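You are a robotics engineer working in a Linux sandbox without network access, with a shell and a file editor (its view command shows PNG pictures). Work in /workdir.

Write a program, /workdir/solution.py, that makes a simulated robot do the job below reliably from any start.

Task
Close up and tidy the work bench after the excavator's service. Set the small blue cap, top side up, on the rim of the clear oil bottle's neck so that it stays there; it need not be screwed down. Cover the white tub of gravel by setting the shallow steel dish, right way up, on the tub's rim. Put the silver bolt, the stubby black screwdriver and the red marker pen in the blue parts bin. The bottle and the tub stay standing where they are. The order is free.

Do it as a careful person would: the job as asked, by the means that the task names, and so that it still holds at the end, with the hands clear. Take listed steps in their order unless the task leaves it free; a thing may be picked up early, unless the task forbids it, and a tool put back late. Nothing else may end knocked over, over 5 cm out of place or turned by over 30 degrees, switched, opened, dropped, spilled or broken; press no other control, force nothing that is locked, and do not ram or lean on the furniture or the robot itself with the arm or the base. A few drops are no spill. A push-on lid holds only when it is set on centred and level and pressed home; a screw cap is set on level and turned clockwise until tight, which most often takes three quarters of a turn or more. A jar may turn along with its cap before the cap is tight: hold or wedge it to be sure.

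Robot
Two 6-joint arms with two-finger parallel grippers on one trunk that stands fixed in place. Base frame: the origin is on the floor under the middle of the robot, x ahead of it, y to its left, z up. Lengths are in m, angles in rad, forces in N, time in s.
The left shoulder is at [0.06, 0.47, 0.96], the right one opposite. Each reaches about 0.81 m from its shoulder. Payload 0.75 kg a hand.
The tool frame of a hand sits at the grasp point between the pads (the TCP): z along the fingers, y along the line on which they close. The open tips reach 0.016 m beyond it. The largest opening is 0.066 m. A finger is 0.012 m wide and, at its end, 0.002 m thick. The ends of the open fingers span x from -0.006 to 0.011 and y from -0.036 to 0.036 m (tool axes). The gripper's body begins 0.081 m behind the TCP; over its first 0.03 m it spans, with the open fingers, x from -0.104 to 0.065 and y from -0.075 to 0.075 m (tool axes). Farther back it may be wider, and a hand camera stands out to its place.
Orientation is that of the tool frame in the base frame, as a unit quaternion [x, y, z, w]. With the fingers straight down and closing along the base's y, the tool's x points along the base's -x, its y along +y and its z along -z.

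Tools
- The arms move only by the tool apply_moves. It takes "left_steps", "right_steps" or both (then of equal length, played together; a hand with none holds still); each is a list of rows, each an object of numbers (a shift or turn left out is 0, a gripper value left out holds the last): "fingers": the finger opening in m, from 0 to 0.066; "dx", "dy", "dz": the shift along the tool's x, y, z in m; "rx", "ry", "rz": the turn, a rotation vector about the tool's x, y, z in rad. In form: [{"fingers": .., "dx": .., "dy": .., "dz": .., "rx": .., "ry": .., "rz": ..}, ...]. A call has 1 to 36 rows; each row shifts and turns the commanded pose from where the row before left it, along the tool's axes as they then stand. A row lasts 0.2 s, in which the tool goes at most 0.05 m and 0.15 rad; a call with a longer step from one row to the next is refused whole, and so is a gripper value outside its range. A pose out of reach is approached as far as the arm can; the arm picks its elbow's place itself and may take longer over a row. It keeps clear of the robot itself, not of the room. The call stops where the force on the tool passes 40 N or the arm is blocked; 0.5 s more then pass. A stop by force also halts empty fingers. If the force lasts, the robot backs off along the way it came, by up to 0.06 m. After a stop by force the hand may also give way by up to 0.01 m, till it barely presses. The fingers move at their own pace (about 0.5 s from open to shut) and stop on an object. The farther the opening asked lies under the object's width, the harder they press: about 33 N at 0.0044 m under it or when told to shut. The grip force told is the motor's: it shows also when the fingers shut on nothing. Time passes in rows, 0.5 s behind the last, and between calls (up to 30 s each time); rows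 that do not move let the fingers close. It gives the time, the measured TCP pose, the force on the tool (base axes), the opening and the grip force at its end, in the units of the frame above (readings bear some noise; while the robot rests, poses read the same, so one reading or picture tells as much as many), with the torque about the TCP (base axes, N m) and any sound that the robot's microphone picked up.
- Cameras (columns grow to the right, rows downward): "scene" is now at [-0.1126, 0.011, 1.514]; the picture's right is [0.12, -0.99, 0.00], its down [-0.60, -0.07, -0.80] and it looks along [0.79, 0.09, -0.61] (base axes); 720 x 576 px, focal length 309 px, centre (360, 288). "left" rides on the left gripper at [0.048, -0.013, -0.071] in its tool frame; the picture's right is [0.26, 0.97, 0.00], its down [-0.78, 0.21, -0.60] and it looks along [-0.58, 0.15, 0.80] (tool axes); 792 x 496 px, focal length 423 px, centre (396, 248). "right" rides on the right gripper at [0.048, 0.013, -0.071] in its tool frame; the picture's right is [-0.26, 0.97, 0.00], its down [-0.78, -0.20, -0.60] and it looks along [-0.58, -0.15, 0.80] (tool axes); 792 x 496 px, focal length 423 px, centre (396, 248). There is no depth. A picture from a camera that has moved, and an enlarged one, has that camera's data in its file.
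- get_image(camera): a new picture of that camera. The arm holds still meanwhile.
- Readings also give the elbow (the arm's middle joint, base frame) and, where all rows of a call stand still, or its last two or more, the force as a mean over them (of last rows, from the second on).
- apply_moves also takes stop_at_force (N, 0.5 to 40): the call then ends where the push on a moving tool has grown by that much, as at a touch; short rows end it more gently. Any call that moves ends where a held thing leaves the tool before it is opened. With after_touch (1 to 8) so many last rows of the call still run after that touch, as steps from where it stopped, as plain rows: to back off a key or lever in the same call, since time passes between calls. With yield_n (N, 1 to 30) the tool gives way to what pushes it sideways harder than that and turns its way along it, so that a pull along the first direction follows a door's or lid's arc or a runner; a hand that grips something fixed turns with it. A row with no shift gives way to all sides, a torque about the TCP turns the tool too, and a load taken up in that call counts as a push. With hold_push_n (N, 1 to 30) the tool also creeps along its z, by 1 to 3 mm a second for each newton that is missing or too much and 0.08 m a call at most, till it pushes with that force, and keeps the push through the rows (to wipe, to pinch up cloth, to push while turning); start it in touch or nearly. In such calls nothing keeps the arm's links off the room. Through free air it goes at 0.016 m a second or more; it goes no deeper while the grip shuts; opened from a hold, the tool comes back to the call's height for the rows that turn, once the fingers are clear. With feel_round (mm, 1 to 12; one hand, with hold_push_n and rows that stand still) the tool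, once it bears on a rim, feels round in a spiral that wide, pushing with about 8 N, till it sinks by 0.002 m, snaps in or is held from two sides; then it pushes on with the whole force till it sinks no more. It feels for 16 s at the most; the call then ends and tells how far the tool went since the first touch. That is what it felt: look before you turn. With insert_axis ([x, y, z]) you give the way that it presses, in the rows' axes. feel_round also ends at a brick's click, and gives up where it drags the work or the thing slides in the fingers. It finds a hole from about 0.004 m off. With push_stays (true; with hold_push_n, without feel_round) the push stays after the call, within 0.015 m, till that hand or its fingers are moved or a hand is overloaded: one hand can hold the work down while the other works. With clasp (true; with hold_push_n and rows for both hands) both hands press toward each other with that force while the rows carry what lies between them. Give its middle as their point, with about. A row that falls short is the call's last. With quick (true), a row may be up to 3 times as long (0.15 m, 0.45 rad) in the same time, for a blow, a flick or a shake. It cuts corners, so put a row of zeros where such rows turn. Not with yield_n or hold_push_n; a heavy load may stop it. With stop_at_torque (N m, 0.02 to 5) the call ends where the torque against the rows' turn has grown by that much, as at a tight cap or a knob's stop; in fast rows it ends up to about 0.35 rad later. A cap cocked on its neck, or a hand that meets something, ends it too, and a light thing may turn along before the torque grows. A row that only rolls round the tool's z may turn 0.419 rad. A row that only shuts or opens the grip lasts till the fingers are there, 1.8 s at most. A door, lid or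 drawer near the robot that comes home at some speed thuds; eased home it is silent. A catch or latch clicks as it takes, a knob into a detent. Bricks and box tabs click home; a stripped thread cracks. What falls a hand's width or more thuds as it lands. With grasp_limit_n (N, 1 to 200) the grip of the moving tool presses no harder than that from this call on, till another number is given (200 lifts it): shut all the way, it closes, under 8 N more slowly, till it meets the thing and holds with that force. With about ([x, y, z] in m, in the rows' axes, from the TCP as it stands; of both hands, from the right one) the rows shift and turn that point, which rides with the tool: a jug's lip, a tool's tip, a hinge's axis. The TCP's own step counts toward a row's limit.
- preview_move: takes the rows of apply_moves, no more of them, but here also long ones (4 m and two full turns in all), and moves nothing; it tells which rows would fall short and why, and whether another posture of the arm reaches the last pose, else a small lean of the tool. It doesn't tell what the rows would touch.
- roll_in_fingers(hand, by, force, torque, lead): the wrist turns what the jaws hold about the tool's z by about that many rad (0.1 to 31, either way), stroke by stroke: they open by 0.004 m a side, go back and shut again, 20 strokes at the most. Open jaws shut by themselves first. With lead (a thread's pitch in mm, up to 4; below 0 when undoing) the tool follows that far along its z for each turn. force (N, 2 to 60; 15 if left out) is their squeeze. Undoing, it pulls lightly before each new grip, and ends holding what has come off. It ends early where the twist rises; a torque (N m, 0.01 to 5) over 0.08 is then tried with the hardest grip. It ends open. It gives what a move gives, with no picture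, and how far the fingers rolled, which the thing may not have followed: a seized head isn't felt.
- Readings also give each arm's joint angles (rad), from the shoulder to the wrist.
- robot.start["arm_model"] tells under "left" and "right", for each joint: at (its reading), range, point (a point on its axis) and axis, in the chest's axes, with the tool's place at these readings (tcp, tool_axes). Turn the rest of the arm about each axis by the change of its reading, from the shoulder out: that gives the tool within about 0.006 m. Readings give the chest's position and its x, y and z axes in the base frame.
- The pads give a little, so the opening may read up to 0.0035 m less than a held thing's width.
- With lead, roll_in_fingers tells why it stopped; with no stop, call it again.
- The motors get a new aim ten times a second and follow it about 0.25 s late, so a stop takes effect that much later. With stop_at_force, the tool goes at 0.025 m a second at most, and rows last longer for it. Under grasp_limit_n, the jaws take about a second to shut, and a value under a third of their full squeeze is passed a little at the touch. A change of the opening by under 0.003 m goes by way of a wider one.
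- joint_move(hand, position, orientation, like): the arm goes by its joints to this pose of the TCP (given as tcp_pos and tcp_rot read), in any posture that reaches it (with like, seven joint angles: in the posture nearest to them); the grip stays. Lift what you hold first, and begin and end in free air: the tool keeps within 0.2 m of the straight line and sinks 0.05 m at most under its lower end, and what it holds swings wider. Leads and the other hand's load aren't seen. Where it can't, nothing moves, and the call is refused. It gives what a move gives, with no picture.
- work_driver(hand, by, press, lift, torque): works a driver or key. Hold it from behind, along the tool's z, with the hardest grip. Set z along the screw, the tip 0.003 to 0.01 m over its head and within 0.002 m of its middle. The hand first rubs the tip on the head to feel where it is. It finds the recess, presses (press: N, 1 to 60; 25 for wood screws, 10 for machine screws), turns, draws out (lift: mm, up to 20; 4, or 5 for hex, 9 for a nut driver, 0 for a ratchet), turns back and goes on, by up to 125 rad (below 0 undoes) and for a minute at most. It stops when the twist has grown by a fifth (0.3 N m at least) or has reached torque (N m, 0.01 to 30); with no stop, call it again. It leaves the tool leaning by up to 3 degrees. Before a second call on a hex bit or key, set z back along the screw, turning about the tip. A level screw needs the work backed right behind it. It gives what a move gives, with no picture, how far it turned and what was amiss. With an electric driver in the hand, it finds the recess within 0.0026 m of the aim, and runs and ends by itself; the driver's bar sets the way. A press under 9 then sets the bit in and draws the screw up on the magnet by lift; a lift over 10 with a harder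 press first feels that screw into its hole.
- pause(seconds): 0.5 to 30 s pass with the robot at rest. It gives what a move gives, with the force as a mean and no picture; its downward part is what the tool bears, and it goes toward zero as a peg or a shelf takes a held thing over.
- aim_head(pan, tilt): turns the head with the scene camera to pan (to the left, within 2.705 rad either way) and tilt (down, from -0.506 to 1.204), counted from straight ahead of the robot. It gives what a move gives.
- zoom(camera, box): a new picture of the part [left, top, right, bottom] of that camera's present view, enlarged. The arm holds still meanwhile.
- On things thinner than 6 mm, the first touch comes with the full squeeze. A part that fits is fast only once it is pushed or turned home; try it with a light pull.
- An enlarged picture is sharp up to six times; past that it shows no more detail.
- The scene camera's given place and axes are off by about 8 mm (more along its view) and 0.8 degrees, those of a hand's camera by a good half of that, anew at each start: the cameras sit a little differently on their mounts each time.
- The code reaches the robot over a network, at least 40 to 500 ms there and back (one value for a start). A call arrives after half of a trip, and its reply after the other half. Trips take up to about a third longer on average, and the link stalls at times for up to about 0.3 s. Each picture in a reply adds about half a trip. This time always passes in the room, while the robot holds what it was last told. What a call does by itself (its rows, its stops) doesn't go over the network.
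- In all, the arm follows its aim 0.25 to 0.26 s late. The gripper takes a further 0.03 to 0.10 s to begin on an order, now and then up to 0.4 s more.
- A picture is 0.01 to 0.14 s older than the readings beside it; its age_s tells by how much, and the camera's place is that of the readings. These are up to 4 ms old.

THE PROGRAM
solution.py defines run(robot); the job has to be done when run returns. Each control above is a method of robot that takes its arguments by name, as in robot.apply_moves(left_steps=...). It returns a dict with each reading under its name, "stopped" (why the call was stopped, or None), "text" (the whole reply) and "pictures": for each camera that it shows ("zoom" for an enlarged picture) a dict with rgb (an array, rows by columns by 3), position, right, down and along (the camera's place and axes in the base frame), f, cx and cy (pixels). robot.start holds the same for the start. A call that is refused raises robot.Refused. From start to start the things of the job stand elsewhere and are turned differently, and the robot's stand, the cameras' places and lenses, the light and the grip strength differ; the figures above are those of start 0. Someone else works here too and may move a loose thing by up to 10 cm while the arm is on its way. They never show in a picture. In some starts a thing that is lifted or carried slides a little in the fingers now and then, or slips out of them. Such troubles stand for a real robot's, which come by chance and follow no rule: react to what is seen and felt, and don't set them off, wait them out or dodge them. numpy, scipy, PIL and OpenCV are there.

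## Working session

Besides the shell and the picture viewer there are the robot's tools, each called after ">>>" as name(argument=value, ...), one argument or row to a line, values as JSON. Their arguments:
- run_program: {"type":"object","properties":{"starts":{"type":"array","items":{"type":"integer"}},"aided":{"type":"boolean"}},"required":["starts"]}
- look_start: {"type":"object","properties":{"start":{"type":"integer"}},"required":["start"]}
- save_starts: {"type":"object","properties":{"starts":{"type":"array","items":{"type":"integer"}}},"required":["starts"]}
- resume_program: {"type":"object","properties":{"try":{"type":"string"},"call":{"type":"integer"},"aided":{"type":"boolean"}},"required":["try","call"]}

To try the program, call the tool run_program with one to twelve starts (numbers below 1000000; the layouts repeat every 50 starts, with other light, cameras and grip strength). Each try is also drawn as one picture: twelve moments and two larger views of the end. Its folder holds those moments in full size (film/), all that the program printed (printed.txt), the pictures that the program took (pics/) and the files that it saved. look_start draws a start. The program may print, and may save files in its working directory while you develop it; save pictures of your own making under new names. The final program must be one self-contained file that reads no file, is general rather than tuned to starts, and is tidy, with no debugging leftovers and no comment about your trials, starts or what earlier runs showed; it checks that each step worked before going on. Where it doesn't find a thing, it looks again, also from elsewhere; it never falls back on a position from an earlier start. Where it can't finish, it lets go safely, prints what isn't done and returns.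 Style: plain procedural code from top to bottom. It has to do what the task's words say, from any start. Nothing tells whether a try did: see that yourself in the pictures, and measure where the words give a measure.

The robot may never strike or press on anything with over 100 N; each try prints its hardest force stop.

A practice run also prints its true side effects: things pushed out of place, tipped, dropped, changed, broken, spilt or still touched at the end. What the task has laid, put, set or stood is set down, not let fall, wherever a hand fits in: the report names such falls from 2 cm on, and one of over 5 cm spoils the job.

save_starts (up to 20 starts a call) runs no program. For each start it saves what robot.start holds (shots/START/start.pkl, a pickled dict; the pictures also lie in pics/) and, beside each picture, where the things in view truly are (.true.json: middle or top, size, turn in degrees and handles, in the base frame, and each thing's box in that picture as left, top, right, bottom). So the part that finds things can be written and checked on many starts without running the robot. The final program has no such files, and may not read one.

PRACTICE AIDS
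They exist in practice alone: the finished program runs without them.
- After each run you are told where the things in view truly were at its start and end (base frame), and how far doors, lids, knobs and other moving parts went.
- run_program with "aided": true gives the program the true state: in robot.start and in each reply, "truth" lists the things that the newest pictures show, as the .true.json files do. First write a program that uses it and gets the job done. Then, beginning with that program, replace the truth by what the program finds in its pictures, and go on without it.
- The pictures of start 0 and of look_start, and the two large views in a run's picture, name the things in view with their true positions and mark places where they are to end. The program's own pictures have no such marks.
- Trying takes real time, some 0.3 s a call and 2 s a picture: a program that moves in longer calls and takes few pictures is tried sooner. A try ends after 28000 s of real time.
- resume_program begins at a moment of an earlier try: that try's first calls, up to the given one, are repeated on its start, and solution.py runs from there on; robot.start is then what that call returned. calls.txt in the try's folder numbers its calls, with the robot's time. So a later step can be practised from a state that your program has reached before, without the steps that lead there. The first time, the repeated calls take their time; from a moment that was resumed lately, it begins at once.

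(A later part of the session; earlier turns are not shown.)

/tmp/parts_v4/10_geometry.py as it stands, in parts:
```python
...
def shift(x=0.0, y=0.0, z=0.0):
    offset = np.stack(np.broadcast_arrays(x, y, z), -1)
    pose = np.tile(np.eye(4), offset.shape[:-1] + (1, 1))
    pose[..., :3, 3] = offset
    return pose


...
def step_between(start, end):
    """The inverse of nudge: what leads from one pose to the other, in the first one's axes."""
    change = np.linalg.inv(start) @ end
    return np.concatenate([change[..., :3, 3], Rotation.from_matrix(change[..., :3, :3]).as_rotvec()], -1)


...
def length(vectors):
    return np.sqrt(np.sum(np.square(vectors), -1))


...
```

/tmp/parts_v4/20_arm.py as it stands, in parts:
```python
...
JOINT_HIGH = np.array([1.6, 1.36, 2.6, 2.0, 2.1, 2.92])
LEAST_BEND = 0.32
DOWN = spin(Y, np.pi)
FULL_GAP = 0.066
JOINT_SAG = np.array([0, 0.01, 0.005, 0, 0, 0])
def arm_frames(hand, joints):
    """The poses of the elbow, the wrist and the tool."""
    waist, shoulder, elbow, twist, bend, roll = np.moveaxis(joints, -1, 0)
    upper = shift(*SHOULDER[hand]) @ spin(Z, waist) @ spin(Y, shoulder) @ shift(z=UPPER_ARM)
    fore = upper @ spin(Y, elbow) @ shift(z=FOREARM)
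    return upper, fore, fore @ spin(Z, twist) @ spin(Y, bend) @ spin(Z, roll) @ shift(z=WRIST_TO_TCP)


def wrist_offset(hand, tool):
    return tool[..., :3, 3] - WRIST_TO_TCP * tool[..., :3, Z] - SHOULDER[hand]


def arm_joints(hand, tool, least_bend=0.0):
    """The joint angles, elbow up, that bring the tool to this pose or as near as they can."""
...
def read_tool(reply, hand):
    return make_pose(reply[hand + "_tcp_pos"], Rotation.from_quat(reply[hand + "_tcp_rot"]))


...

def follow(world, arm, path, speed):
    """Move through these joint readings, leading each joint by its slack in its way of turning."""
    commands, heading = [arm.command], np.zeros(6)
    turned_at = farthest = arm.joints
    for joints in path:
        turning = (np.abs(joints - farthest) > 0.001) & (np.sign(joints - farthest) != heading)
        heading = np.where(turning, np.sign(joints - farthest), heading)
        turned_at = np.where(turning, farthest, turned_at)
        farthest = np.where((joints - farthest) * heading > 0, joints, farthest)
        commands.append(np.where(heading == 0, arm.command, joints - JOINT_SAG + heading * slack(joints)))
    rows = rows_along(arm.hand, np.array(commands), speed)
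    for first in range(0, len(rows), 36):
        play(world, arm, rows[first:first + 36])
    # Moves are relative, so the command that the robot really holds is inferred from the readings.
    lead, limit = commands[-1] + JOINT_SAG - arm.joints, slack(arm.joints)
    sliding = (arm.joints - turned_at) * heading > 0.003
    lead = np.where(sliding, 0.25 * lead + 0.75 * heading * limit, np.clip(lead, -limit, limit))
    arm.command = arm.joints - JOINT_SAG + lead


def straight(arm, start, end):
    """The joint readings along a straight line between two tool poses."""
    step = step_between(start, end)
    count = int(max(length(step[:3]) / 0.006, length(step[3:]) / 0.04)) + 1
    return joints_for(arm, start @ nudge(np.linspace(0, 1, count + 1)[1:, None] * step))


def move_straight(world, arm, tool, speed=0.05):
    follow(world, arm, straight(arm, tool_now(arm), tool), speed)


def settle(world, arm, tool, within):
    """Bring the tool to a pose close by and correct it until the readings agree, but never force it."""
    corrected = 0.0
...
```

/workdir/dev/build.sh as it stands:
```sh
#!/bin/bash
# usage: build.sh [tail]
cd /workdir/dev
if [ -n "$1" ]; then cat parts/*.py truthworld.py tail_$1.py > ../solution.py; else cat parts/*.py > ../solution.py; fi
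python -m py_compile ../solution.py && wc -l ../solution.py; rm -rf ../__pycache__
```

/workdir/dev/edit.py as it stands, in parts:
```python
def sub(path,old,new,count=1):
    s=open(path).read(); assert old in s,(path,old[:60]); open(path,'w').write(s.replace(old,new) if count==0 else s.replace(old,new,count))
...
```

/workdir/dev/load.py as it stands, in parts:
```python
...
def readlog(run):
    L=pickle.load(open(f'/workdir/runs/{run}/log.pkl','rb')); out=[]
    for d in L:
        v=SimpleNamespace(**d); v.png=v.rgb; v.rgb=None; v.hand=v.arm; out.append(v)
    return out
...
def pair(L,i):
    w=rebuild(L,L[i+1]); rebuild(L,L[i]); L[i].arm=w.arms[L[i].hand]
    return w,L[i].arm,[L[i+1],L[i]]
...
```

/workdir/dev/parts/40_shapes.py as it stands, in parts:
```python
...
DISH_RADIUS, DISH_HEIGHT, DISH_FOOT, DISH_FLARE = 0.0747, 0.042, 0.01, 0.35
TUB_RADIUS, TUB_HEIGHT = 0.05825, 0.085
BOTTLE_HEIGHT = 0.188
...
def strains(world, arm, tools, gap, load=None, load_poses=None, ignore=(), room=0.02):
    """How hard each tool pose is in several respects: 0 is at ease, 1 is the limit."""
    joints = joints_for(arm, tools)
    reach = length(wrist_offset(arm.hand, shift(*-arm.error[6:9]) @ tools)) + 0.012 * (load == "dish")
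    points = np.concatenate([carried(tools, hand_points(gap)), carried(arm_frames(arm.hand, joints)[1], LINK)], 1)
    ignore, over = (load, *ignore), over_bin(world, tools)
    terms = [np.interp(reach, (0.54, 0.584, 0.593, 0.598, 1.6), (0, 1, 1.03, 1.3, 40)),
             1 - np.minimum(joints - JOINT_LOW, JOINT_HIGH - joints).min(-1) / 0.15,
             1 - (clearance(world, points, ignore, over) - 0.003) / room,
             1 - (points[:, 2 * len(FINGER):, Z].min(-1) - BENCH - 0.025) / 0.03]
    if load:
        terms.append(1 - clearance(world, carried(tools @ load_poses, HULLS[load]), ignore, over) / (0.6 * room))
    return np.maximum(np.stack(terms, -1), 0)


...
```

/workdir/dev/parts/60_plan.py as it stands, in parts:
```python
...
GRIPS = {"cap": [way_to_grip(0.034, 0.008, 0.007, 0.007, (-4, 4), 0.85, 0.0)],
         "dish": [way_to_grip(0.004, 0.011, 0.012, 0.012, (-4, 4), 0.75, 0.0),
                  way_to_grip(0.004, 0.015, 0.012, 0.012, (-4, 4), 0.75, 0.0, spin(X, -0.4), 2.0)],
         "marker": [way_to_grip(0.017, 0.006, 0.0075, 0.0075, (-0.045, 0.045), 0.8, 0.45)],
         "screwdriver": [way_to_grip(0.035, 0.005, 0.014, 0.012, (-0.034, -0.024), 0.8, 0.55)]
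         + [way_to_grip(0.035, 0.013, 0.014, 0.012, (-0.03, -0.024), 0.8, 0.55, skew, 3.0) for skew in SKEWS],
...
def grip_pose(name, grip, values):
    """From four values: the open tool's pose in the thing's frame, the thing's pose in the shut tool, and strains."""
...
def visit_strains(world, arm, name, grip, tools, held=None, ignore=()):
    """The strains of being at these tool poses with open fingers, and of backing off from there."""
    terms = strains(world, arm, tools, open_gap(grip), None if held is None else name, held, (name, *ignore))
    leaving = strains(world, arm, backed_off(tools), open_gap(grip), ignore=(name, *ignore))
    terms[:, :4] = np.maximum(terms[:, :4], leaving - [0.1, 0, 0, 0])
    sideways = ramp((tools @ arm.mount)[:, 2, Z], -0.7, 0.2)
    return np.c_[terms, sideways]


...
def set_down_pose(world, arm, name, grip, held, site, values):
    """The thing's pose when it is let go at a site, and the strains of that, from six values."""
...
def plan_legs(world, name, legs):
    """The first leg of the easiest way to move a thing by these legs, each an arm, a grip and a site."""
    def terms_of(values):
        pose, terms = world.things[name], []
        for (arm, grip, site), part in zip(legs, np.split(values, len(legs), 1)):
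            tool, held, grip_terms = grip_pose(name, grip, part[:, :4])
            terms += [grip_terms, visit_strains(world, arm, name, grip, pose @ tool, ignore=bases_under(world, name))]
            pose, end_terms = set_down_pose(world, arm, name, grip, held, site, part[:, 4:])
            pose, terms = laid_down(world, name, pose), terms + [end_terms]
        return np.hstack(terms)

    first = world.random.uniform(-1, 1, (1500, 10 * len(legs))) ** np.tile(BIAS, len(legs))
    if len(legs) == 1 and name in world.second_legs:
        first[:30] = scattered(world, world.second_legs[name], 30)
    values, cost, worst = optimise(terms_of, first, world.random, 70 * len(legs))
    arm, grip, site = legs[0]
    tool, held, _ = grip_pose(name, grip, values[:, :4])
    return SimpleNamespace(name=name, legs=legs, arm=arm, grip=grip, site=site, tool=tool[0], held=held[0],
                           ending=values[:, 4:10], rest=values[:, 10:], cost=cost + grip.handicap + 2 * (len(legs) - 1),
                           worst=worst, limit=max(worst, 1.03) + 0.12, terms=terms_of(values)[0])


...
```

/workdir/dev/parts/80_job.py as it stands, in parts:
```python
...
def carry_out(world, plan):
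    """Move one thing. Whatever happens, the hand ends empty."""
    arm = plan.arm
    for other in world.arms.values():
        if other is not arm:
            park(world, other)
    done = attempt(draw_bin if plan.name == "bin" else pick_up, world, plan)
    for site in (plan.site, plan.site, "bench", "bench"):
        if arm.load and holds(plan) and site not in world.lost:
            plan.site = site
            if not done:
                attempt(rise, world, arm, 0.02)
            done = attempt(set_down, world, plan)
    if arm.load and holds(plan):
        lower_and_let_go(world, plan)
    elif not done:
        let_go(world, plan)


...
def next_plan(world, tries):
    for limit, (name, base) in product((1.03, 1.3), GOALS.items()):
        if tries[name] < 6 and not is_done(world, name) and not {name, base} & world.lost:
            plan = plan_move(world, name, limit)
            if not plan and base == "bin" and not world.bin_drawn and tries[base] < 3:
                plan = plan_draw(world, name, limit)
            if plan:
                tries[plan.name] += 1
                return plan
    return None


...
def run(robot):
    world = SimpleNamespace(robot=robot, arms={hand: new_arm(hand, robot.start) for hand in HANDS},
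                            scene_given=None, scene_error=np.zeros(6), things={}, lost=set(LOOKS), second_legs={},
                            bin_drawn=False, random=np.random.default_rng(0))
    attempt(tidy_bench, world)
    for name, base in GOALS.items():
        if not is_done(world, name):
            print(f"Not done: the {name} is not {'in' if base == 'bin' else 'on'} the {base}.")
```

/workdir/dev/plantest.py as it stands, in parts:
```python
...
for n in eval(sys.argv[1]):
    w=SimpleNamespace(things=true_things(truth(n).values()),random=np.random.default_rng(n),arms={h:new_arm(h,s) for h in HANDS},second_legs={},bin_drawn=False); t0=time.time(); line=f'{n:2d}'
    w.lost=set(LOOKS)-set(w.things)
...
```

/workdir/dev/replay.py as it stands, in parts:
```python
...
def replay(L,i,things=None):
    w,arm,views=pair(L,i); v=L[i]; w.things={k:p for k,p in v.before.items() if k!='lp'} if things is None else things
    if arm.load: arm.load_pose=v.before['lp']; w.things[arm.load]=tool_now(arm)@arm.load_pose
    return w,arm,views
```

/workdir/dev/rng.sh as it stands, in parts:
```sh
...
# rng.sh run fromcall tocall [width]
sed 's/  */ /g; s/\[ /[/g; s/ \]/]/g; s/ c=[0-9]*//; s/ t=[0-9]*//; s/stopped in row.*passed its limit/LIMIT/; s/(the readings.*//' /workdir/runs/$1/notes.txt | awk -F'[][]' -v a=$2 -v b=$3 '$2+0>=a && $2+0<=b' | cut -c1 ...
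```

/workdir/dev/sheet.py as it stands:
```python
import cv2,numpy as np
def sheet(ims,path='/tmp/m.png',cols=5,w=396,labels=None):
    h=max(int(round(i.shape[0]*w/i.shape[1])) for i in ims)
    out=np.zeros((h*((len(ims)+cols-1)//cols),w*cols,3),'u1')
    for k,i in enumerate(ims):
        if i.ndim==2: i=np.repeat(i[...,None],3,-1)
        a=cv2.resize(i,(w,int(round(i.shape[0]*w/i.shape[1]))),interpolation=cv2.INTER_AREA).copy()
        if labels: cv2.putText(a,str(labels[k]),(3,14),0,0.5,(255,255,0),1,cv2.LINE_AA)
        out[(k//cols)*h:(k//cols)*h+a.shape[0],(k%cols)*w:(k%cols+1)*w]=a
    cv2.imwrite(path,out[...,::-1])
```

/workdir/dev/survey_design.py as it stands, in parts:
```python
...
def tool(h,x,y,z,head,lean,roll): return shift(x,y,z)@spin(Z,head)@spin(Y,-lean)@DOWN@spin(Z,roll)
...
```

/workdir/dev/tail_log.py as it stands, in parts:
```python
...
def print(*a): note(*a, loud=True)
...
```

```bash
cd /workdir/dev; cat replay.py load.py truthworld.py | head -120; ls ../runs/028_start138 ../runs/028_start138/pics | head -30; sed -n 90,122p ../runs/028_start138/calls.txt | cut -c1-220
```

```text
exec(open('/workdir/dev/load.py').read())
def tr(v,n): return next((t for t in v.truth.values() if NAMES.get(t['name'])==n),None)
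def centre(n, p): return (p @ shift(z=0 if n in RESTING else HULLS[n][:, 2].max() / 2))[:3, 3]
def replay(L,i,things=None):
    w,arm,views=pair(L,i); v=L[i]; w.things={k:p for k,p in v.before.items() if k!='lp'} if things is None else things
    if arm.load: arm.load_pose=v.before['lp']; w.things[arm.load]=tool_now(arm)@arm.load_pose
    return w,arm,views
import glob,pickle,sys,time,json
sys.path.insert(0,'/workdir/dev')
for _f in sorted(glob.glob('/workdir/dev/parts/[0-8]*.py')): exec(compile(open(_f).read(),_f,'exec'))
np.set_printoptions(precision=3,suppress=True,linewidth=200)
from sheet import sheet
exec(open('/workdir/dev/truthworld.py').read())
def readlog(run):
    L=pickle.load(open(f'/workdir/runs/{run}/log.pkl','rb')); out=[]
    for d in L:
        v=SimpleNamespace(**d); v.png=v.rgb; v.rgb=None; v.hand=v.arm; out.append(v)
    return out
def img(v):
    if v.rgb is None: v.rgb=cv2.imdecode(v.png,1)
    return v.rgb
def draw(im,v,P,col=(255,0,0),closed=False,dots=False):
    uv=np.round(project(v,P).clip(-9999,9999)*16).astype('i4')
    if dots:
        for p in uv: cv2.circle(im,tuple(map(int,p)),24,col,-1,cv2.LINE_AA,4)
    else: cv2.polylines(im,[uv],closed,col,1,cv2.LINE_AA,4)
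def rebuild(L,v,base=None):
    """a world and a usable view for log entry v"""
    arms={h:SimpleNamespace(hand=h,**a) for h,a in v.arms.items()}
    new=hasattr(v,'before')
    w=SimpleNamespace(arms=arms,things=dict(v.things) if new else true_things(v.truth.values()),random=np.random.default_rng(0),lost=set(),bench=getattr(v,'scene_bench',None))
    img(v); v.arm=arms[v.hand] if v.hand else None
    v.postures={h:(a.joints,a.gap) for h,a in arms.items()}
    v.bench=None if new else bench_colour(v)
    if new and v.tag=='survey':
        for a in arms.values(): a.bench=getattr(a,'bench',None)
    return w
def pair(L,i):
    w=rebuild(L,L[i+1]); rebuild(L,L[i]); L[i].arm=w.arms[L[i].hand]
    return w,L[i].arm,[L[i+1],L[i]]
def overlay(w,v,name,pose,grain=0.0008,size=300,margin=0.008):
    P=windows(w,[v],name,pose,margin,grain)
    if not P: return None
    P=P[0]; c,sh,o=evidence(name,P,pose[None]); px,_,fit,vis,_,sp,sf,sv=DEBUG
    k=size/max(P.rgb.shape[:2]); im=np.zeros((size,size,3),'u1'); b=cv2.resize(P.rgb,None,fx=k,fy=k,interpolation=cv2.INTER_CUBIC)[:size,:size]; im[:b.shape[0],:b.shape[1]]=b
    for p,f,ok in zip((px[0]+.5)*k-.5,fit[0],vis[0]):
        if ok: cv2.circle(im,tuple(map(int,np.round(p*16))),20,(0,255,0) if f>0.5 else (255,255,0) if f>0.25 else (255,0,0),-1,cv2.LINE_AA,4)
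    for p,f,ok in zip((sp[0]+.5)*k-.5,sf[0],sv[0]):
        if ok: cv2.circle(im,tuple(map(int,np.round(p*16))),44,(0,255,255) if f>0.5 else (255,0,255),1,cv2.LINE_AA,4)
    return im,c[0],sh[0],o[0]
def survey_of(run):
    L=readlog(run); w=rebuild(L,L[0]); V=[L[0]]
    for v in L[1:]:
        if v.tag!='survey': break
        post={h:(a['joints'],a['gap']) for h,a in v.arms.items()}
        img(v); v.arm=w.arms[v.hand]; v.postures=post; v.bench=bench_colour(v)
        if v.bench is None: v.bench=V[-1].bench
        V.append(v)
    return w,V
RUNS=['010_start3']+[f'011_start{n}' for n in (0,1,2,4,6,7,8,9,11,13,16,19)]
def crop(im,px,pad=12):
    lo,hi=px.min(0)-pad,px.max(0)+pad; n=int((hi-lo).max()); return cv2.getRectSubPix(im,(n,n),tuple(map(float,np.round((lo+hi)/2))))
def big(im,w): return cv2.resize(im,(w,w),interpolation=cv2.INTER_CUBIC)
NAMES={'lid':'cap','bottle of hydraulic oil':'bottle','steel parts dish':'dish','tub of model gravel':'tub','marker pen':'marker','parts bin':'bin','stubby screwdriver':'screwdriver','bolt':'bolt'}
def true_pose(t):
    n=NAMES[t['name']]; c=t['centre']
    return shift(c[0],c[1],t['foot_top_z'][0])@spin(Z,np.radians(t['yaw']-90*(n=='bin')))@resting(n)
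def true_things(L): return {NAMES[t['name']]:true_pose(t) for t in L if t['name'] in NAMES}
../runs/028_start138:
calls.txt
film
film.png
log.pkl
notes.txt
pics
printed.txt
solution.py

../runs/028_start138/pics:
000_left.json
000_left.png
000_right.json
000_right.png
000_scene.json
000_scene.png
008_left.json
008_left.png
011_left.json
011_left.png
014_left.json
014_left.png
017_left.json
017_left.png
020_left.json
020_left.png
022_left.json
022_left.png
025_left.json
90 222.3 s apply_moves
91 226.5 s apply_moves
92 226.9 s get_image
93 228.0 s zoom
94 237.0 s apply_moves
95 237.5 s get_image
96 238.2 s zoom
97 241.8 s apply_moves
98 244.8 s apply_moves
99 246.8 s apply_moves
100 247.8 s apply_moves
101 250.4 s apply_moves
102 255.0 s apply_moves
103 256.8 s apply_moves
104 258.0 s apply_moves
105 260.9 s apply_moves
106 280.0 s apply_moves
107 281.8 s apply_moves
108 283.0 s apply_moves
109 285.7 s apply_moves
110 317.0 s apply_moves
111 318.8 s apply_moves
112 319.9 s apply_moves
113 322.8 s apply_moves
114 342.6 s apply_moves
115 344.2 s apply_moves
116 345.3 s apply_moves
117 347.6 s apply_moves
118 378.9 s apply_moves
119 380.9 s apply_moves
120 382.0 s apply_moves
121 384.7 s apply_moves
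122 403.5 s apply_moves
```

```bash
cd /workdir/dev; grep -c "passed its limit" ../runs/02[5-8]_*/notes.txt | grep -v ":0"; grep -h -B3 "TEXT" ../runs/028_start138/notes.txt | cut -c1-260 | head -60; cat tail_probe.py | head -40
```

```text
../runs/025_start56/notes.txt:4
../runs/025_start61/notes.txt:4
../runs/026_start73/notes.txt:2
../runs/026_start77/notes.txt:2
../runs/026_start83/notes.txt:10
../runs/027_start88/notes.txt:6
../runs/028_start138/notes.txt:14
../runs/028_start88/notes.txt:2
[96 t=237 c=54]   look 39 tcp [661. 277. 941.] gap 34.0  | bin 0.02/0.0 0.17/0.7 moved 0.0mm 0d err [-3.  -9.3  0.5] z 962 tilt 0 | screwdriver -0.17/0.4 0.00/0.0 moved 0.0mm 0d err [-1.4 -8.5 -3.3] z 929 tilt 12 
[96 t=237 c=54]     settle [-1.5  0.2 -0.6]
[97 t=242 c=54]     fingers 45.0 -> 45.0
[99 t=247 c=54]    TEXT stopped in row 5 (left hand): the force on the tool passed its limit at 40 N (the readings are from after the stop); the commanded pose is now the measured one []
--
[100 t=248 c=54]     fingers 45.0 -> 45.0
[101 t=250 c=58] PLAN bolt left bin g0 cost 3.93 worst 1.00 lean 25.00
[102 t=255 c=58]     fingers 19.5 -> 19.2
[103 t=257 c=58]    TEXT stopped in row 4 (left hand): the force on the tool passed its limit at 40 N (the readings are from after the stop); the commanded pose is now the measured one []
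--
[104 t=258 c=58]     fingers 19.5 -> 19.2
[105 t=261 c=75] PLAN bolt left bin g1 cost 4.33 worst 0.75 lean 13.00
[106 t=280 c=75]     fingers 26.0 -> 26.0
[107 t=282 c=75]    TEXT stopped in row 5 (left hand): the force on the tool passed its limit at 40 N (the readings are from after the stop); the commanded pose is now the measured one []
--
[108 t=283 c=75]     fingers 26.0 -> 26.0
[109 t=286 c=127] PLAN bolt left bin g4 cost 5.70 worst 0.98 lean 23.00
[110 t=317 c=127]     fingers 31.5 -> 31.1
[111 t=319 c=128]    TEXT stopped in row 4 (left hand): the force on the tool passed its limit at 40 N (the readings are from after the stop); the commanded pose is now the measured one []
--
[112 t=320 c=128]     fingers 31.5 -> 31.1
[113 t=323 c=146] PLAN bolt left bin g1 cost 4.17 worst 0.80 lean 16.00
[114 t=343 c=146]     fingers 26.0 -> 26.1
[115 t=344 c=146]    TEXT stopped in row 3 (left hand): the force on the tool passed its limit at 40 N (the readings are from after the stop); the commanded pose is now the measured one []
--
[116 t=345 c=146]     fingers 26.0 -> 26.1
[117 t=348 c=185] PLAN bolt left bin g0 cost 6.32 worst 1.03 lean 27.00
[118 t=379 c=185]     fingers 19.5 -> 19.1
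[119 t=381 c=185]    TEXT stopped in row 5 (left hand): the force on the tool passed its limit at 40 N (the readings are from after the stop); the commanded pose is now the measured one []
--
[338 t=823 c=281]     settle [-1.3  0.6 -0.5]
[339 t=825 c=281]     fingers 0.0 -> 2.6
[342 t=827 c=282]   look 149 tcp [508.  58. 964.] gap 2.6  | tub 0.00/0.0 0.16/0.6 moved 1.0mm 0d err [-2.  -8.8 -0.5] z 943 tilt 0 | dish 0.11/0.1 -0.01/0.2 moved 1.0mm 1d err [-2.1 -8.8  0.5] z 948 tilt 1 
[343 t=831 c=282]    TEXT stopped in row 4 (right hand): the force on the tool passed its limit at 40 N (the readings are from after the stop); the commanded pose is now the measured one []

import pickle
np.set_printoptions(precision=1, suppress=True, linewidth=200, floatmode='fixed', sign=' ')
def run(robot):
    d = pickle.load(open('/workdir/dev/probe_state.pkl', 'rb'))
    arm = SimpleNamespace(hand='right', **d['arms']['right'], reading_error=np.array([-0.55, 1.8, 0.3, 0, 0, 0]) / 1000)
    arm.command = arm.joints
    w = SimpleNamespace(robot=robot)
    def shot():
        t = {NAMES.get(x['name']): x for x in robot.get_image(camera='right')['truth']}
        return [(t[k]['centre'], t[k]['tilt']) for k in ('cap', 'bottle') if k in t]
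    T0 = shift(*(d['things']['bottle'][:3, 3] + [0, 0, 0.189] - (tool_now(arm) @ arm.load_pose)[:3, 3])) @ tool_now(arm)
    move_straight(w, arm, shift(z=0.01) @ T0)
    for dx, dy, push in ((0, 0, 3), (1.5, 0, 3), (0, 1.5, 3), (-1.5, 0, 3), (0, -1.5, 3), (0, 0, 1.5), (1, 1, 1.5), (-1, -1, 1.5)):
        T = shift(dx / 1000, dy / 1000, 0.0) @ T0
        move_straight(w, arm, shift(z=0.004) @ T)
        settle(w, arm, T, 0.0008)
        a = (tool_now(arm) - T0)[:3, 3] * 1000
        r = robot.apply_moves(right_steps=[{}] * 3, hold_push_n=push, feel_round=3, insert_axis=(-tool_now(arm)[2, :3]).tolist())
        arm.joints = arm.command = arm_joints('right', shift(*arm.reading_error[:3]) @ read_tool(r, 'right'))
        print(dx, dy, a, (tool_now(arm) - T0)[:3, 3] * 1000, r['time'], shot(), r['stopped'], [l[:200] for l in r['text'].split('\n') if 'fe' in l and 'tcp' not in l], flush=True)
        move_straight(w, arm, shift(z=0.016) @ tool_now(arm), 0.03)
```

View /workdir/runs/028_start138/film.png

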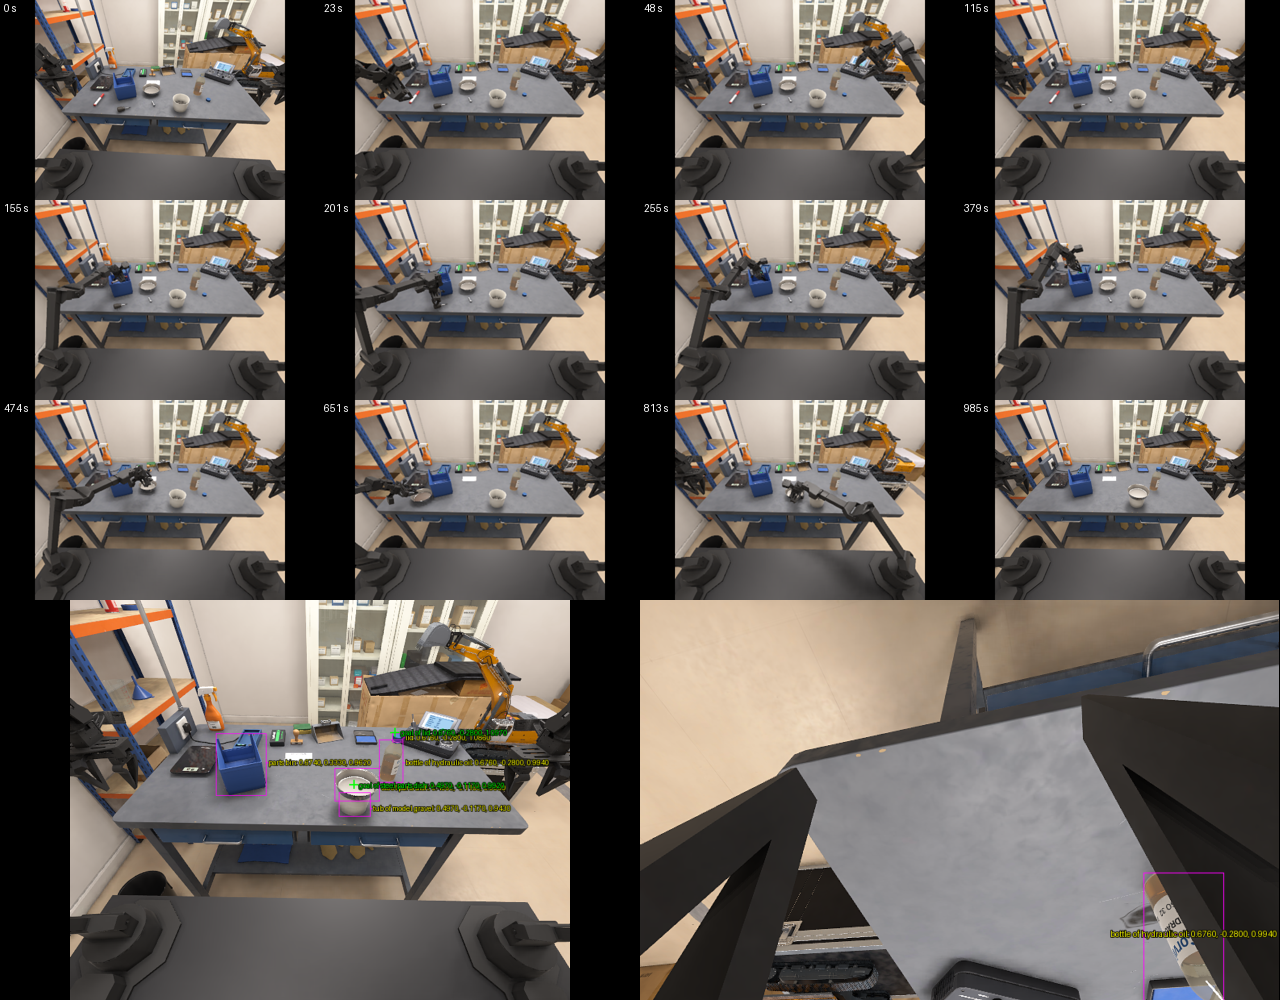

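```bash
cd /workdir/dev; cp -r parts /tmp/parts_v5; cat > tail_force.py <<'EOF'

np.set_printoptions(precision=2, suppress=True, linewidth=200, floatmode='fixed', sign=' ')
def run(robot):
    r = robot.start
    def show(tag, r):
        T = read_tool(r, 'left'); w = wrist_offset('left', T); u = w / length(w); F = np.array(r['left_ft_force'])
        q = arm_joints('left', T)
        print(tag, 'tcp', (T[:3, 3] * 1000).round(), 'reach %.3f' % length(w), 'sh %.3f el %.3f' % (q[1], q[2]), 'F', F, 'radial %.1f' % (F @ u), (r['stopped'] or '')[:18], flush=True)
        return q
    q = show('start', r)
    def go(tag, dq, n):
        nonlocal q
        cmd = q + np.linspace(0, 1, n + 1)[:, None] * np.array(dq)
        tools = arm_frames('left', cmd)[2]
        rows = [dict(zip(("dx", "dy", "dz", "rx", "ry", "rz"), s)) for s in step_between(tools[:-1], tools[1:]).tolist()]
        r = robot.apply_moves(left_steps=rows); m = show(tag, r)
        q = m if r['stopped'] else cmd[-1]
    go('shoulder up        ', [0, -0.3, 0, 0, 0.3, 0], 14)
    go('shoulder up        ', [0, -0.15, 0, 0, 0.15, 0], 8)
    for i in range(2):
        go('sh up, elbow bends ', [0, -0.06, 0.08, 0, 0, 0], 6)
        go('sh down, el straight', [0, 0.06, -0.08, 0, 0, 0], 6)
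    go('sh down, el bends  ', [0, 0.04, 0.06, 0, 0, 0], 6)
    go('sh up, el straight ', [0, -0.06, -0.06, 0, 0, 0], 6)
    for i in range(8):
        go('sh up, elbow bends ', [0, -0.06, 0.1, 0, 0, 0], 6)
EOF
./build.sh force
```

```text
1566 ../solution.py
```

>>> resume_program(
  try="028_start138",
  call=98,
)

```text
start 138: the program ran to its end; ended at 275 s after 16 calls; force stops 0; side effects: none; picture: runs/029_start138/film.png
truly, at the start (base frame, m): lid middle [0.59, -0.35, 0.908], turned -90.0 degrees; bottle of hydraulic oil middle [0.676, -0.28, 0.994], turned -9.0 degrees; steel parts dish middle [0.67, 0.11, 0.921], turned -90.0 degrees; tub of model gravel middle [0.497, -0.117, 0.943], turned -102.0 degrees; marker pen middle [0.539, 0.505, 0.909], turned -5.0 degrees; parts bin middle [0.674, 0.333, 0.962], turned 112.0 degrees; stubby screwdriver middle [0.45, 0.284, 0.916], turned -64.0 degrees; bolt middle [0.52, 0.082, 0.909], turned 21.0 degrees
truly, at the end (base frame, m): lid middle [0.59, -0.35, 0.908], turned -90.0 degrees; bottle of hydraulic oil middle [0.676, -0.28, 0.994], turned -9.0 degrees; steel parts dish middle [0.67, 0.11, 0.921], turned -90.0 degrees; tub of model gravel middle [0.497, -0.117, 0.943], turned -102.0 degrees; marker pen middle [0.672, 0.333, 0.913], turned -49.0 degrees; parts bin middle [0.674, 0.333, 0.962], turned 112.0 degrees; bolt middle [0.52, 0.082, 0.909], turned 21.0 degrees; left bench drawer middle [0.568, 0.365, 0.789], slid to 0.0 (shut 0.0, open 0.34); kitchen scale tare button middle [0.684, 0.505, 0.919], slid to -0.0 (shut 0.0, open 0.002)
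truly, parts that move: kitchen scale tare button slides from 0 (shut) to 2 (open) mm: -0 at the start, -0 to -0 on the way, -0 at the end; left bench drawer slides from 0 (shut) to 340 (open) mm: 0 at the start, 0 to 0 on the way, 0 at the end; charger start key slides from 0 (shut) to 2 (open) mm: -0 at the start, -0 to -0 on the way, -0 at the end; right bench drawer slides from 0 (shut) to 340 (open) mm: 0 at the start, 0 to 0 on the way, 0 at the end
start tcp [ 659.00  283.00  964.00] reach 0.590 sh 1.032 el 0.452 F [-34.50   7.00  -8.00] radial -35.9 
shoulder up         tcp [  588.00   294.00  1103.00] reach 0.594 sh 0.794 el 0.401 F [21.60 -4.50  5.80] radial 21.7 
shoulder up         tcp [  529.00   308.00  1175.00] reach 0.590 sh 0.608 el 0.458 F [14.60 -4.00  5.40] radial 14.8 
sh up, elbow bends  tcp [  515.00   310.00  1180.00] reach 0.586 sh 0.563 el 0.509 F [28.60 -4.90 18.20] radial 33.6 
sh down, el straight tcp [  521.00   309.00  1191.00] reach 0.592 sh 0.593 el 0.424 F [-26.40   4.60 -21.00] radial -33.9 
sh up, elbow bends  tcp [  514.00   310.00  1180.00] reach 0.586 sh 0.561 el 0.512 F [29.50 -5.70 19.30] radial 35.1 
sh down, el straight tcp [  521.00   310.00  1192.00] reach 0.592 sh 0.586 el 0.433 F [-26.00   6.20 -22.10] radial -34.6 
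sh down, el bends   tcp [  528.00   308.00  1158.00] reach 0.588 sh 0.626 el 0.481 F [ 5.40 -0.60  7.80] radial 9.2 
sh up, el straight  tcp [  525.00   308.00  1182.00] reach 0.591 sh 0.603 el 0.440 F [ 6.20 -1.50 -2.20] radial 3.2 
sh up, elbow bends  tcp [  508.00   312.00  1184.00] reach 0.584 sh 0.537 el 0.534 F [28.40 -6.00 20.30] radial 35.0 
sh up, elbow bends  tcp [  490.00   316.00  1180.00] reach 0.575 sh 0.475 el 0.638 F [26.30 -5.10 18.40] radial 32.0 
sh up, elbow bends  tcp [  473.00   319.00  1178.00] reach 0.566 sh 0.417 el 0.729 F [24.00 -4.60 14.10] radial 27.2 
sh up, elbow bends  tcp [  452.00   324.00  1172.00] reach 0.554 sh 0.354 el 0.833 F [22.40 -4.40 15.40] radial 26.9 
sh up, elbow bends  tcp [  431.00   328.00  1165.00] reach 0.540 sh 0.291 el 0.939 F [20.30 -4.80 14.30] radial 24.7 
sh up, elbow bends  tcp [  410.00   332.00  1158.00] reach 0.526 sh 0.230 el 1.040 F [18.70 -4.80 11.60] radial 21.6 
sh up, elbow bends  tcp [  389.00   337.00  1151.00] reach 0.510 sh 0.169 el 1.138 F [17.10 -3.70  9.70] radial 18.9 
sh up, elbow bends  tcp [  367.00   341.00  1142.00] reach 0.494 sh 0.111 el 1.235 F [16.10 -4.70  8.40] radial 17.4
```

```bash
cd /workdir/dev; ./build.sh log >/dev/null; for r in 025_start56 025_start61 026_start73 026_start77 026_start83 027_start88 028_start88; do echo "== $r"; sed 's/  */ /g; s/\[ /[/g; s/ \]/]/g; s/ c=[0-9]*//; s/ t=[0-9]*//; s/(the readings.*//; s/ | .*//; s/the force on the tool passed its limit//' ../runs/$r/notes.txt | grep -v "^\[[0-9]*\] Setback: the .* arm was" | grep -B2 -A1 "TEXT stopped" | cut -c1-110; done
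```

```text
== 025_start56
[145] settle [1.1 1.1 1.4]
[147] look 67 tcp [504. -32. 1028.] gap 2.4
[148] TEXT stopped in row 6 (left hand):  at 40 N 
[148] settle [2.9 2.1 -2.]
--
[152] settle [0.3 0. -1.2]
[154] look 71 tcp [499. -29. 1030.] gap 2.4
[155] TEXT stopped in row 7 (left hand):  at 40 N 
[155] settle [-0.8 -0.4 -0.2]
== 025_start61
[97] fingers 0.0 -> 19.2
[100] look 35 tcp [411. 366. 939.] gap 19.0
[101] TEXT stopped in row 22 (left hand): the held thing left the tool; the commanded pose is now the measured
[102] fingers 29.0 -> 29.0
--
[266] fingers 0.0 -> 3.1
[269] look 105 tcp [552. 4. 947.] gap 3.3
[270] TEXT stopped in row 3 (right hand):  at 40 N 
[271] TEXT stopped in row 6 (right hand):  at 40 N 
[273] look 107 tcp [549. 0. 937.] gap 3.4
== 026_start73
[150] settle [-0.4 0.7 1.2]
[152] look 69 tcp [553. -5. 1025.] gap 5.2
[153] TEXT stopped in row 6 (left hand):  at 40 N 
[153] settle [0.6 2.2 0.3]
== 026_start77
[131] fingers 26.0 -> 25.8
[135] look 57 tcp [515. 31. 1019.] gap 25.8
[138] TEXT stopped in row 1 (right hand):  at 40 N 
[138] settle [-2.8 -2.3 4.1]
== 026_start83
[145] settle [-1.9 2.2 1.]
[147] look 67 tcp [476. -84. 1024.] gap 5.2
[148] TEXT stopped in row 6 (left hand):  at 40 N 
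[148] settle [1.8 -0.1 -3.4]
[149] TEXT stopped in row 6 (left hand):  at 40 N 
[151] look 69 tcp [474. -82. 1011.] gap 4.6
[153] TEXT stopped in row 3 (left hand):  at 40 N 
[153] settle [-4.9 3.3 5.3]
[154] TEXT stopped in row 5 (left hand):  at 40 N 
[156] look 71 tcp [478. -81. 1011.] gap 4.5
--
[185] settle [-0.8 1.9 1.1]
[187] look 87 tcp [474. -85. 1027.] gap 4.4
[188] TEXT stopped in row 6 (left hand):  at 40 N 
[188] settle [1.2 1.2 -2.5]
== 027_start88
[162] look 63 tcp [602. 80. 941.] gap 3.0
[165] look 65 tcp [487. -50. 1040.] gap 3.0
[166] TEXT stopped in row 18 (left hand):  at 40 N 
[167] TEXT stopped in row 5 (left hand):  at 40 N 
[169] look 67 tcp [424. -111. 1010.] gap 3.0
[170] TEXT stopped in row 7 (left hand):  at 40 N 
[173] look 69 tcp [413. -93. 1029.] gap 3.0
== 028_start88
[332] fingers 0.0 -> 2.6
[335] look 155 tcp [472. 74. 962.] gap 2.5
[336] TEXT stopped in row 4 (right hand):  at 40 N 
[339] look 157 tcp [455. 63. 968.] gap 2.5
```

```bash
cd /workdir/dev; sed 's/  */ /g; s/\[ /[/g; s/ \]/]/g; s/ c=[0-9]*//; s/ t=[0-9]*//; s/(the readings.*//; s/err \[[^]]*\]//g' ../runs/028_start138/notes.txt | awk -F'[][]' '$2+0>=355' | grep -v settle | cut -c1-190 | head -50; grep -l "cannot be set down" ../runs/02[5-8]*/notes.txt; grep -h "Setback" ../runs/02[4-8]*/notes.txt | sed 's/^\[[^]]*\] //; s/stopped in row [0-9]*//; s/(the readings.*//' | cut -c1-110 | sort | uniq -c | sort -rn
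```

```text
[355] fingers 26.0 -> 26.5
[359] look 157 tcp [414. -122. 1069.] gap 26.5 | dish 0.09/0.4 0.24/0.6 moved 0.0mm 0d  z 996 tilt 0 
[359] PLAN cap right bottle g0 cost 2.55 worst 0.94 lean 42.00
[360] fingers 50.0 -> 50.6
[363] look 159 tcp [584. -365. 1031.] gap 50.6 | cap 0.00/0.0 0.38/1.0 moved 0.0mm 0d  z 908 tilt 0 
[366] look 161 tcp [581. -362. 949.] gap 50.6 | cap 0.23/0.7 0.24/0.7 moved 0.2mm 0d  z 908 tilt 0 
[369] look 163 tcp [582. -365. 925.] gap 50.6 | cap 0.14/1.0 0.18/0.5 moved 0.0mm 0d  z 908 tilt 0 
[373] fingers 0.0 -> 32.4
[376] look 165 tcp [582. -364. 944.] gap 32.4 | bottle -0.11/0.1 0.41/1.0 moved 0.6mm 0d  z 994 tilt 0 | cap 0.22/0.7 0.15/0.5 moved 2.7mm 2d  z 932 tilt 0 
[376] Setback: the cap cannot be set down there with this grip.
[379] look 167 tcp [581. -365. 974.] gap 32.4 | bottle -0.09/0.2 0.35/1.0 moved 0.0mm 0d  z 994 tilt 0 | cap 0.19/0.7 0.12/0.5 moved 0.0mm 0d  z 962 tilt 1 
[379] Setback: the cap cannot be set down there with this grip.
[382] look 169 tcp [583. -365. 1002.] gap 32.4 | cap 0.14/0.7 0.10/0.5 moved 0.0mm 0d  z 990 tilt 1 
[386] look 171 tcp [559. -310. 934.] gap 32.4 | cap 0.19/0.7 0.03/0.1 moved 0.0mm 0d  z 922 tilt 1 
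[389] fingers 50.0 -> 50.4
[393] look 173 tcp [562. -311. 967.] gap 50.4 | cap 0.18/0.4 0.33/0.9 moved 0.3mm 0d  z 908 tilt 0 
[393] PLAN cap right bottle g0 cost 2.55 worst 0.94 lean 42.00
[394] fingers 50.0 -> 50.4
[398] look 175 tcp [562. -314. 949.] gap 50.4 | cap 0.22/0.7 0.26/0.7 moved 0.0mm 0d  z 908 tilt 0 
[401] look 177 tcp [564. -314. 925.] gap 50.4 | cap 0.08/1.0 0.13/0.4 moved 0.0mm 0d  z 908 tilt 0 
[403] fingers 0.0 -> 32.5
[406] look 179 tcp [564. -315. 941.] gap 32.5 | bottle 0.02/0.1 0.35/1.0 moved 0.0mm 0d  z 994 tilt 0 | cap 0.22/0.7 0.09/0.4 moved 1.9mm 2d  z 930 tilt 0 
[409] look 181 tcp [585. -315. 1131.] gap 32.5 | bottle 0.12/0.3 0.36/1.0 moved 0.0mm 0d  z 994 tilt 0 | cap 0.22/0.7 0.05/0.3 moved 0.9mm 0d  z 1120 tilt 2 
[412] look 183 tcp [665. -289. 1120.] gap 32.5 | bottle -0.01/0.4 0.38/1.0 moved 1.0mm 0d  z 994 tilt 0 | cap 0.21/0.7 0.00/0.2 moved 0.5mm 1d  z 1108 tilt 1 
[416] look 185 tcp [662. -290. 1111.] gap 32.5 | bottle 0.13/0.5 0.37/0.9 moved 0.0mm 0d  z 994 tilt 0 | cap 0.17/0.7 0.01/0.2 moved 0.0mm 0d  z 1100 tilt 1 
[418] fingers 50.0 -> 50.4
[422] look 187 tcp [644. -303. 1166.] gap 50.4 | cap -0.08/0.1 0.28/1.0 moved 2.3mm 0d  z 1086 tilt 0 
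[423] fingers 66.0 -> 66.3
[425] fingers 66.0 -> 65.8
[431] stock set() {'marker': True, 'screwdriver': True, 'bolt': True, 'dish': True, 'cap': True}
[431] end: real 2053 views 190
../runs/027_start52/notes.txt
../runs/028_start138/notes.txt
../runs/028_start88/notes.txt
     20 Setback: the dish cannot be set down there with this grip.
     17 Setback: the left arm was stopped:  (left hand): the force on the tool passed its limit at 40 N 
      5 Setback: the right arm was stopped:  (right hand): the force on the tool passed its limit at 40 N 
      4 Setback: the left arm was stopped:  (left hand): the held thing left the tool; the commanded pose is now the m
      3 Setback: the bolt has to be gripped in another way.
      2 Setback: the right arm was stopped:  (right hand): the held thing left the tool; the commanded pose is now the
      2 Setback: the marker is not in the fingers.
      2 Setback: the marker cannot be set down there with this grip.
      2 Setback: the cap did not stay where it was put.
      2 Setback: the cap cannot be set down there with this grip.
      2 Setback: the bolt is not between the fingers.
      1 Setback: the screwdriver is not where it was expected.
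      1 Setback: the cap is not between the fingers.
      1 Setback: the bolt is not in the fingers.
```

```bash
cd /workdir/dev; cat > /tmp/t1.py <<'EOF'
exec(open('/workdir/dev/replay.py').read())
L=readlog('028_start138')
for i in (165,167,179):
    w,arm,views=pair(L,i); w.things=dict(L[i].things)
    g=GRIPS['cap'][0]
    vals=np.zeros((361,6)); vals[:,0]=np.linspace(-1,1,361)
    p,t=set_down_pose(w,arm,'cap',g,arm.load_pose,'bottle',vals)
    k=t.max(1).argmin(); print(i,t[k], 'reach',length(wrist_offset(arm.hand,p[k]@np.linalg.inv(arm.load_pose))), arm.error[6:9])
    H=np.linalg.inv(arm.load_pose); print(H[:3,3], np.degrees(np.arccos(-H[2,2])), np.degrees(np.arcsin(H[2,1])))
EOF
python /tmp/t1.py
```

```text
165 [1.164 0.    0.    0.    0.    0.532] reach 0.5763958444437605 [-0.004 -0.001 -0.005]
[-0.003 -0.005  0.02 ] 41.333055621467786 0.25606450303009964
167 [1.164 0.    0.    0.    0.    0.532] reach 0.5763958444437607 [-0.004 -0.001 -0.005]
[-0.003 -0.005  0.02 ] 41.333055621467786 0.25606450303010175
179 [1.113 0.    0.    0.    0.    0.532] reach 0.5754845555802894 [-0.004 -0.001 -0.005]
[-0.001 -0.006  0.02 ] 41.36410171840561 0.6492462984829082
```

```bash
cd /workdir/dev; cat > /tmp/e1.py <<'EOF'
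import sys; sys.path.insert(0,'/workdir/dev')
from edit import *
P='/workdir/dev/parts/'
sub(P+'20_arm.py','LEAST_BEND = 0.32\n','LEAST_BEND, STRETCHED = 0.32, 0.9\n')
sub(P+'20_arm.py','def follow(world, arm, path, speed):','def drive(world, arm, path, speed):')
sub(P+'20_arm.py','''    arm.command = arm.joints - JOINT_SAG + lead

''','''    arm.command = arm.joints - JOINT_SAG + lead


def follow(world, arm, path, speed, restarts=10):
    """Drive along a path. While a stretched arm lifts, friction alone can read as a force; then it goes on."""
    path = np.array(path)
    try:
        drive(world, arm, path, speed)
    except Setback as setback:
        reached = length(path - arm.joints).argmin()
        shoulder = path[max(reached - 2, 0):reached + 3, 1]
        if not (restarts and "force" in str(setback) and shoulder[-1] < shoulder[0] and arm.joints[2] < STRETCHED):
            raise
        follow(world, arm, path[reached:], speed, restarts - 1)

''')
sub(P+'40_shapes.py','''    reach = length(wrist_offset(arm.hand, shift(*-arm.error[6:9]) @ tools)) + 0.012 * (load == "dish")
''','''    reserve = DISH_DROOP if load == "dish" and not arm.load else 0
    reach = length(wrist_offset(arm.hand, shift(*-arm.error[6:9]) @ tools)) + reserve
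''')
sub(P+'40_shapes.py','''TUB_RADIUS, TUB_HEIGHT = ''','''# The dish droops in the fingers; holding it level all the same takes this much more reach.
DISH_DROOP = 0.012
TUB_RADIUS, TUB_HEIGHT = ''')
sub(P+'60_plan.py','''    """The strains of being at these tool poses with open fingers, and of backing off from there."""
''','''    """The strains of being at these tool poses with open fingers, and of backing off from there.

    Backing off need not be exact, so it may take more reach, the more so once the thing is in hand."""
''')
sub(P+'60_plan.py','leaving - [0.1, 0, 0, 0])','leaving - [0.4 if arm.load else 0.1, 0, 0, 0])')
sub(P+'60_plan.py','''    tool, held, _ = grip_pose(name, grip, values[:, :4])
    return SimpleNamespace(name=name, legs=legs, arm=arm, grip=grip, site=site, tool=tool[0], held=held[0],
                           ending=values[:, 4:10], rest=values[:, 10:], cost=cost + grip.handicap + 2 * (len(legs) - 1),
''','''    tool, held, _ = grip_pose(name, grip, values[:, :4])
    cost += grip.handicap + 2 * (len(legs) - 1) + 3 * world.failures.count((name, legs[-1][0].hand))
    return SimpleNamespace(name=name, legs=legs, arm=arm, grip=grip, site=site, tool=tool[0], held=held[0],
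                           ending=values[:, 4:10], rest=values[:, 10:], cost=cost,
''')
sub(P+'80_job.py','''            plan.site = site
''','''            if site != plan.site:
                world.failures.append((plan.name, arm.hand))
            plan.site = site
''')
sub(P+'80_job.py','tries[name] < 6 and','tries[name] < 8 and')
sub(P+'80_job.py','bin_drawn=False, random','failures=[], bin_drawn=False, random')
EOF
python /tmp/e1.py; sed -i 's/second_legs={},bin_drawn=False/second_legs={},failures=[],bin_drawn=False/' plantest.py; grep -l "second_legs" *.py; ./build.sh log
```

```text
griptest.py
plantest.py
routetest.py
1641 ../solution.py
```

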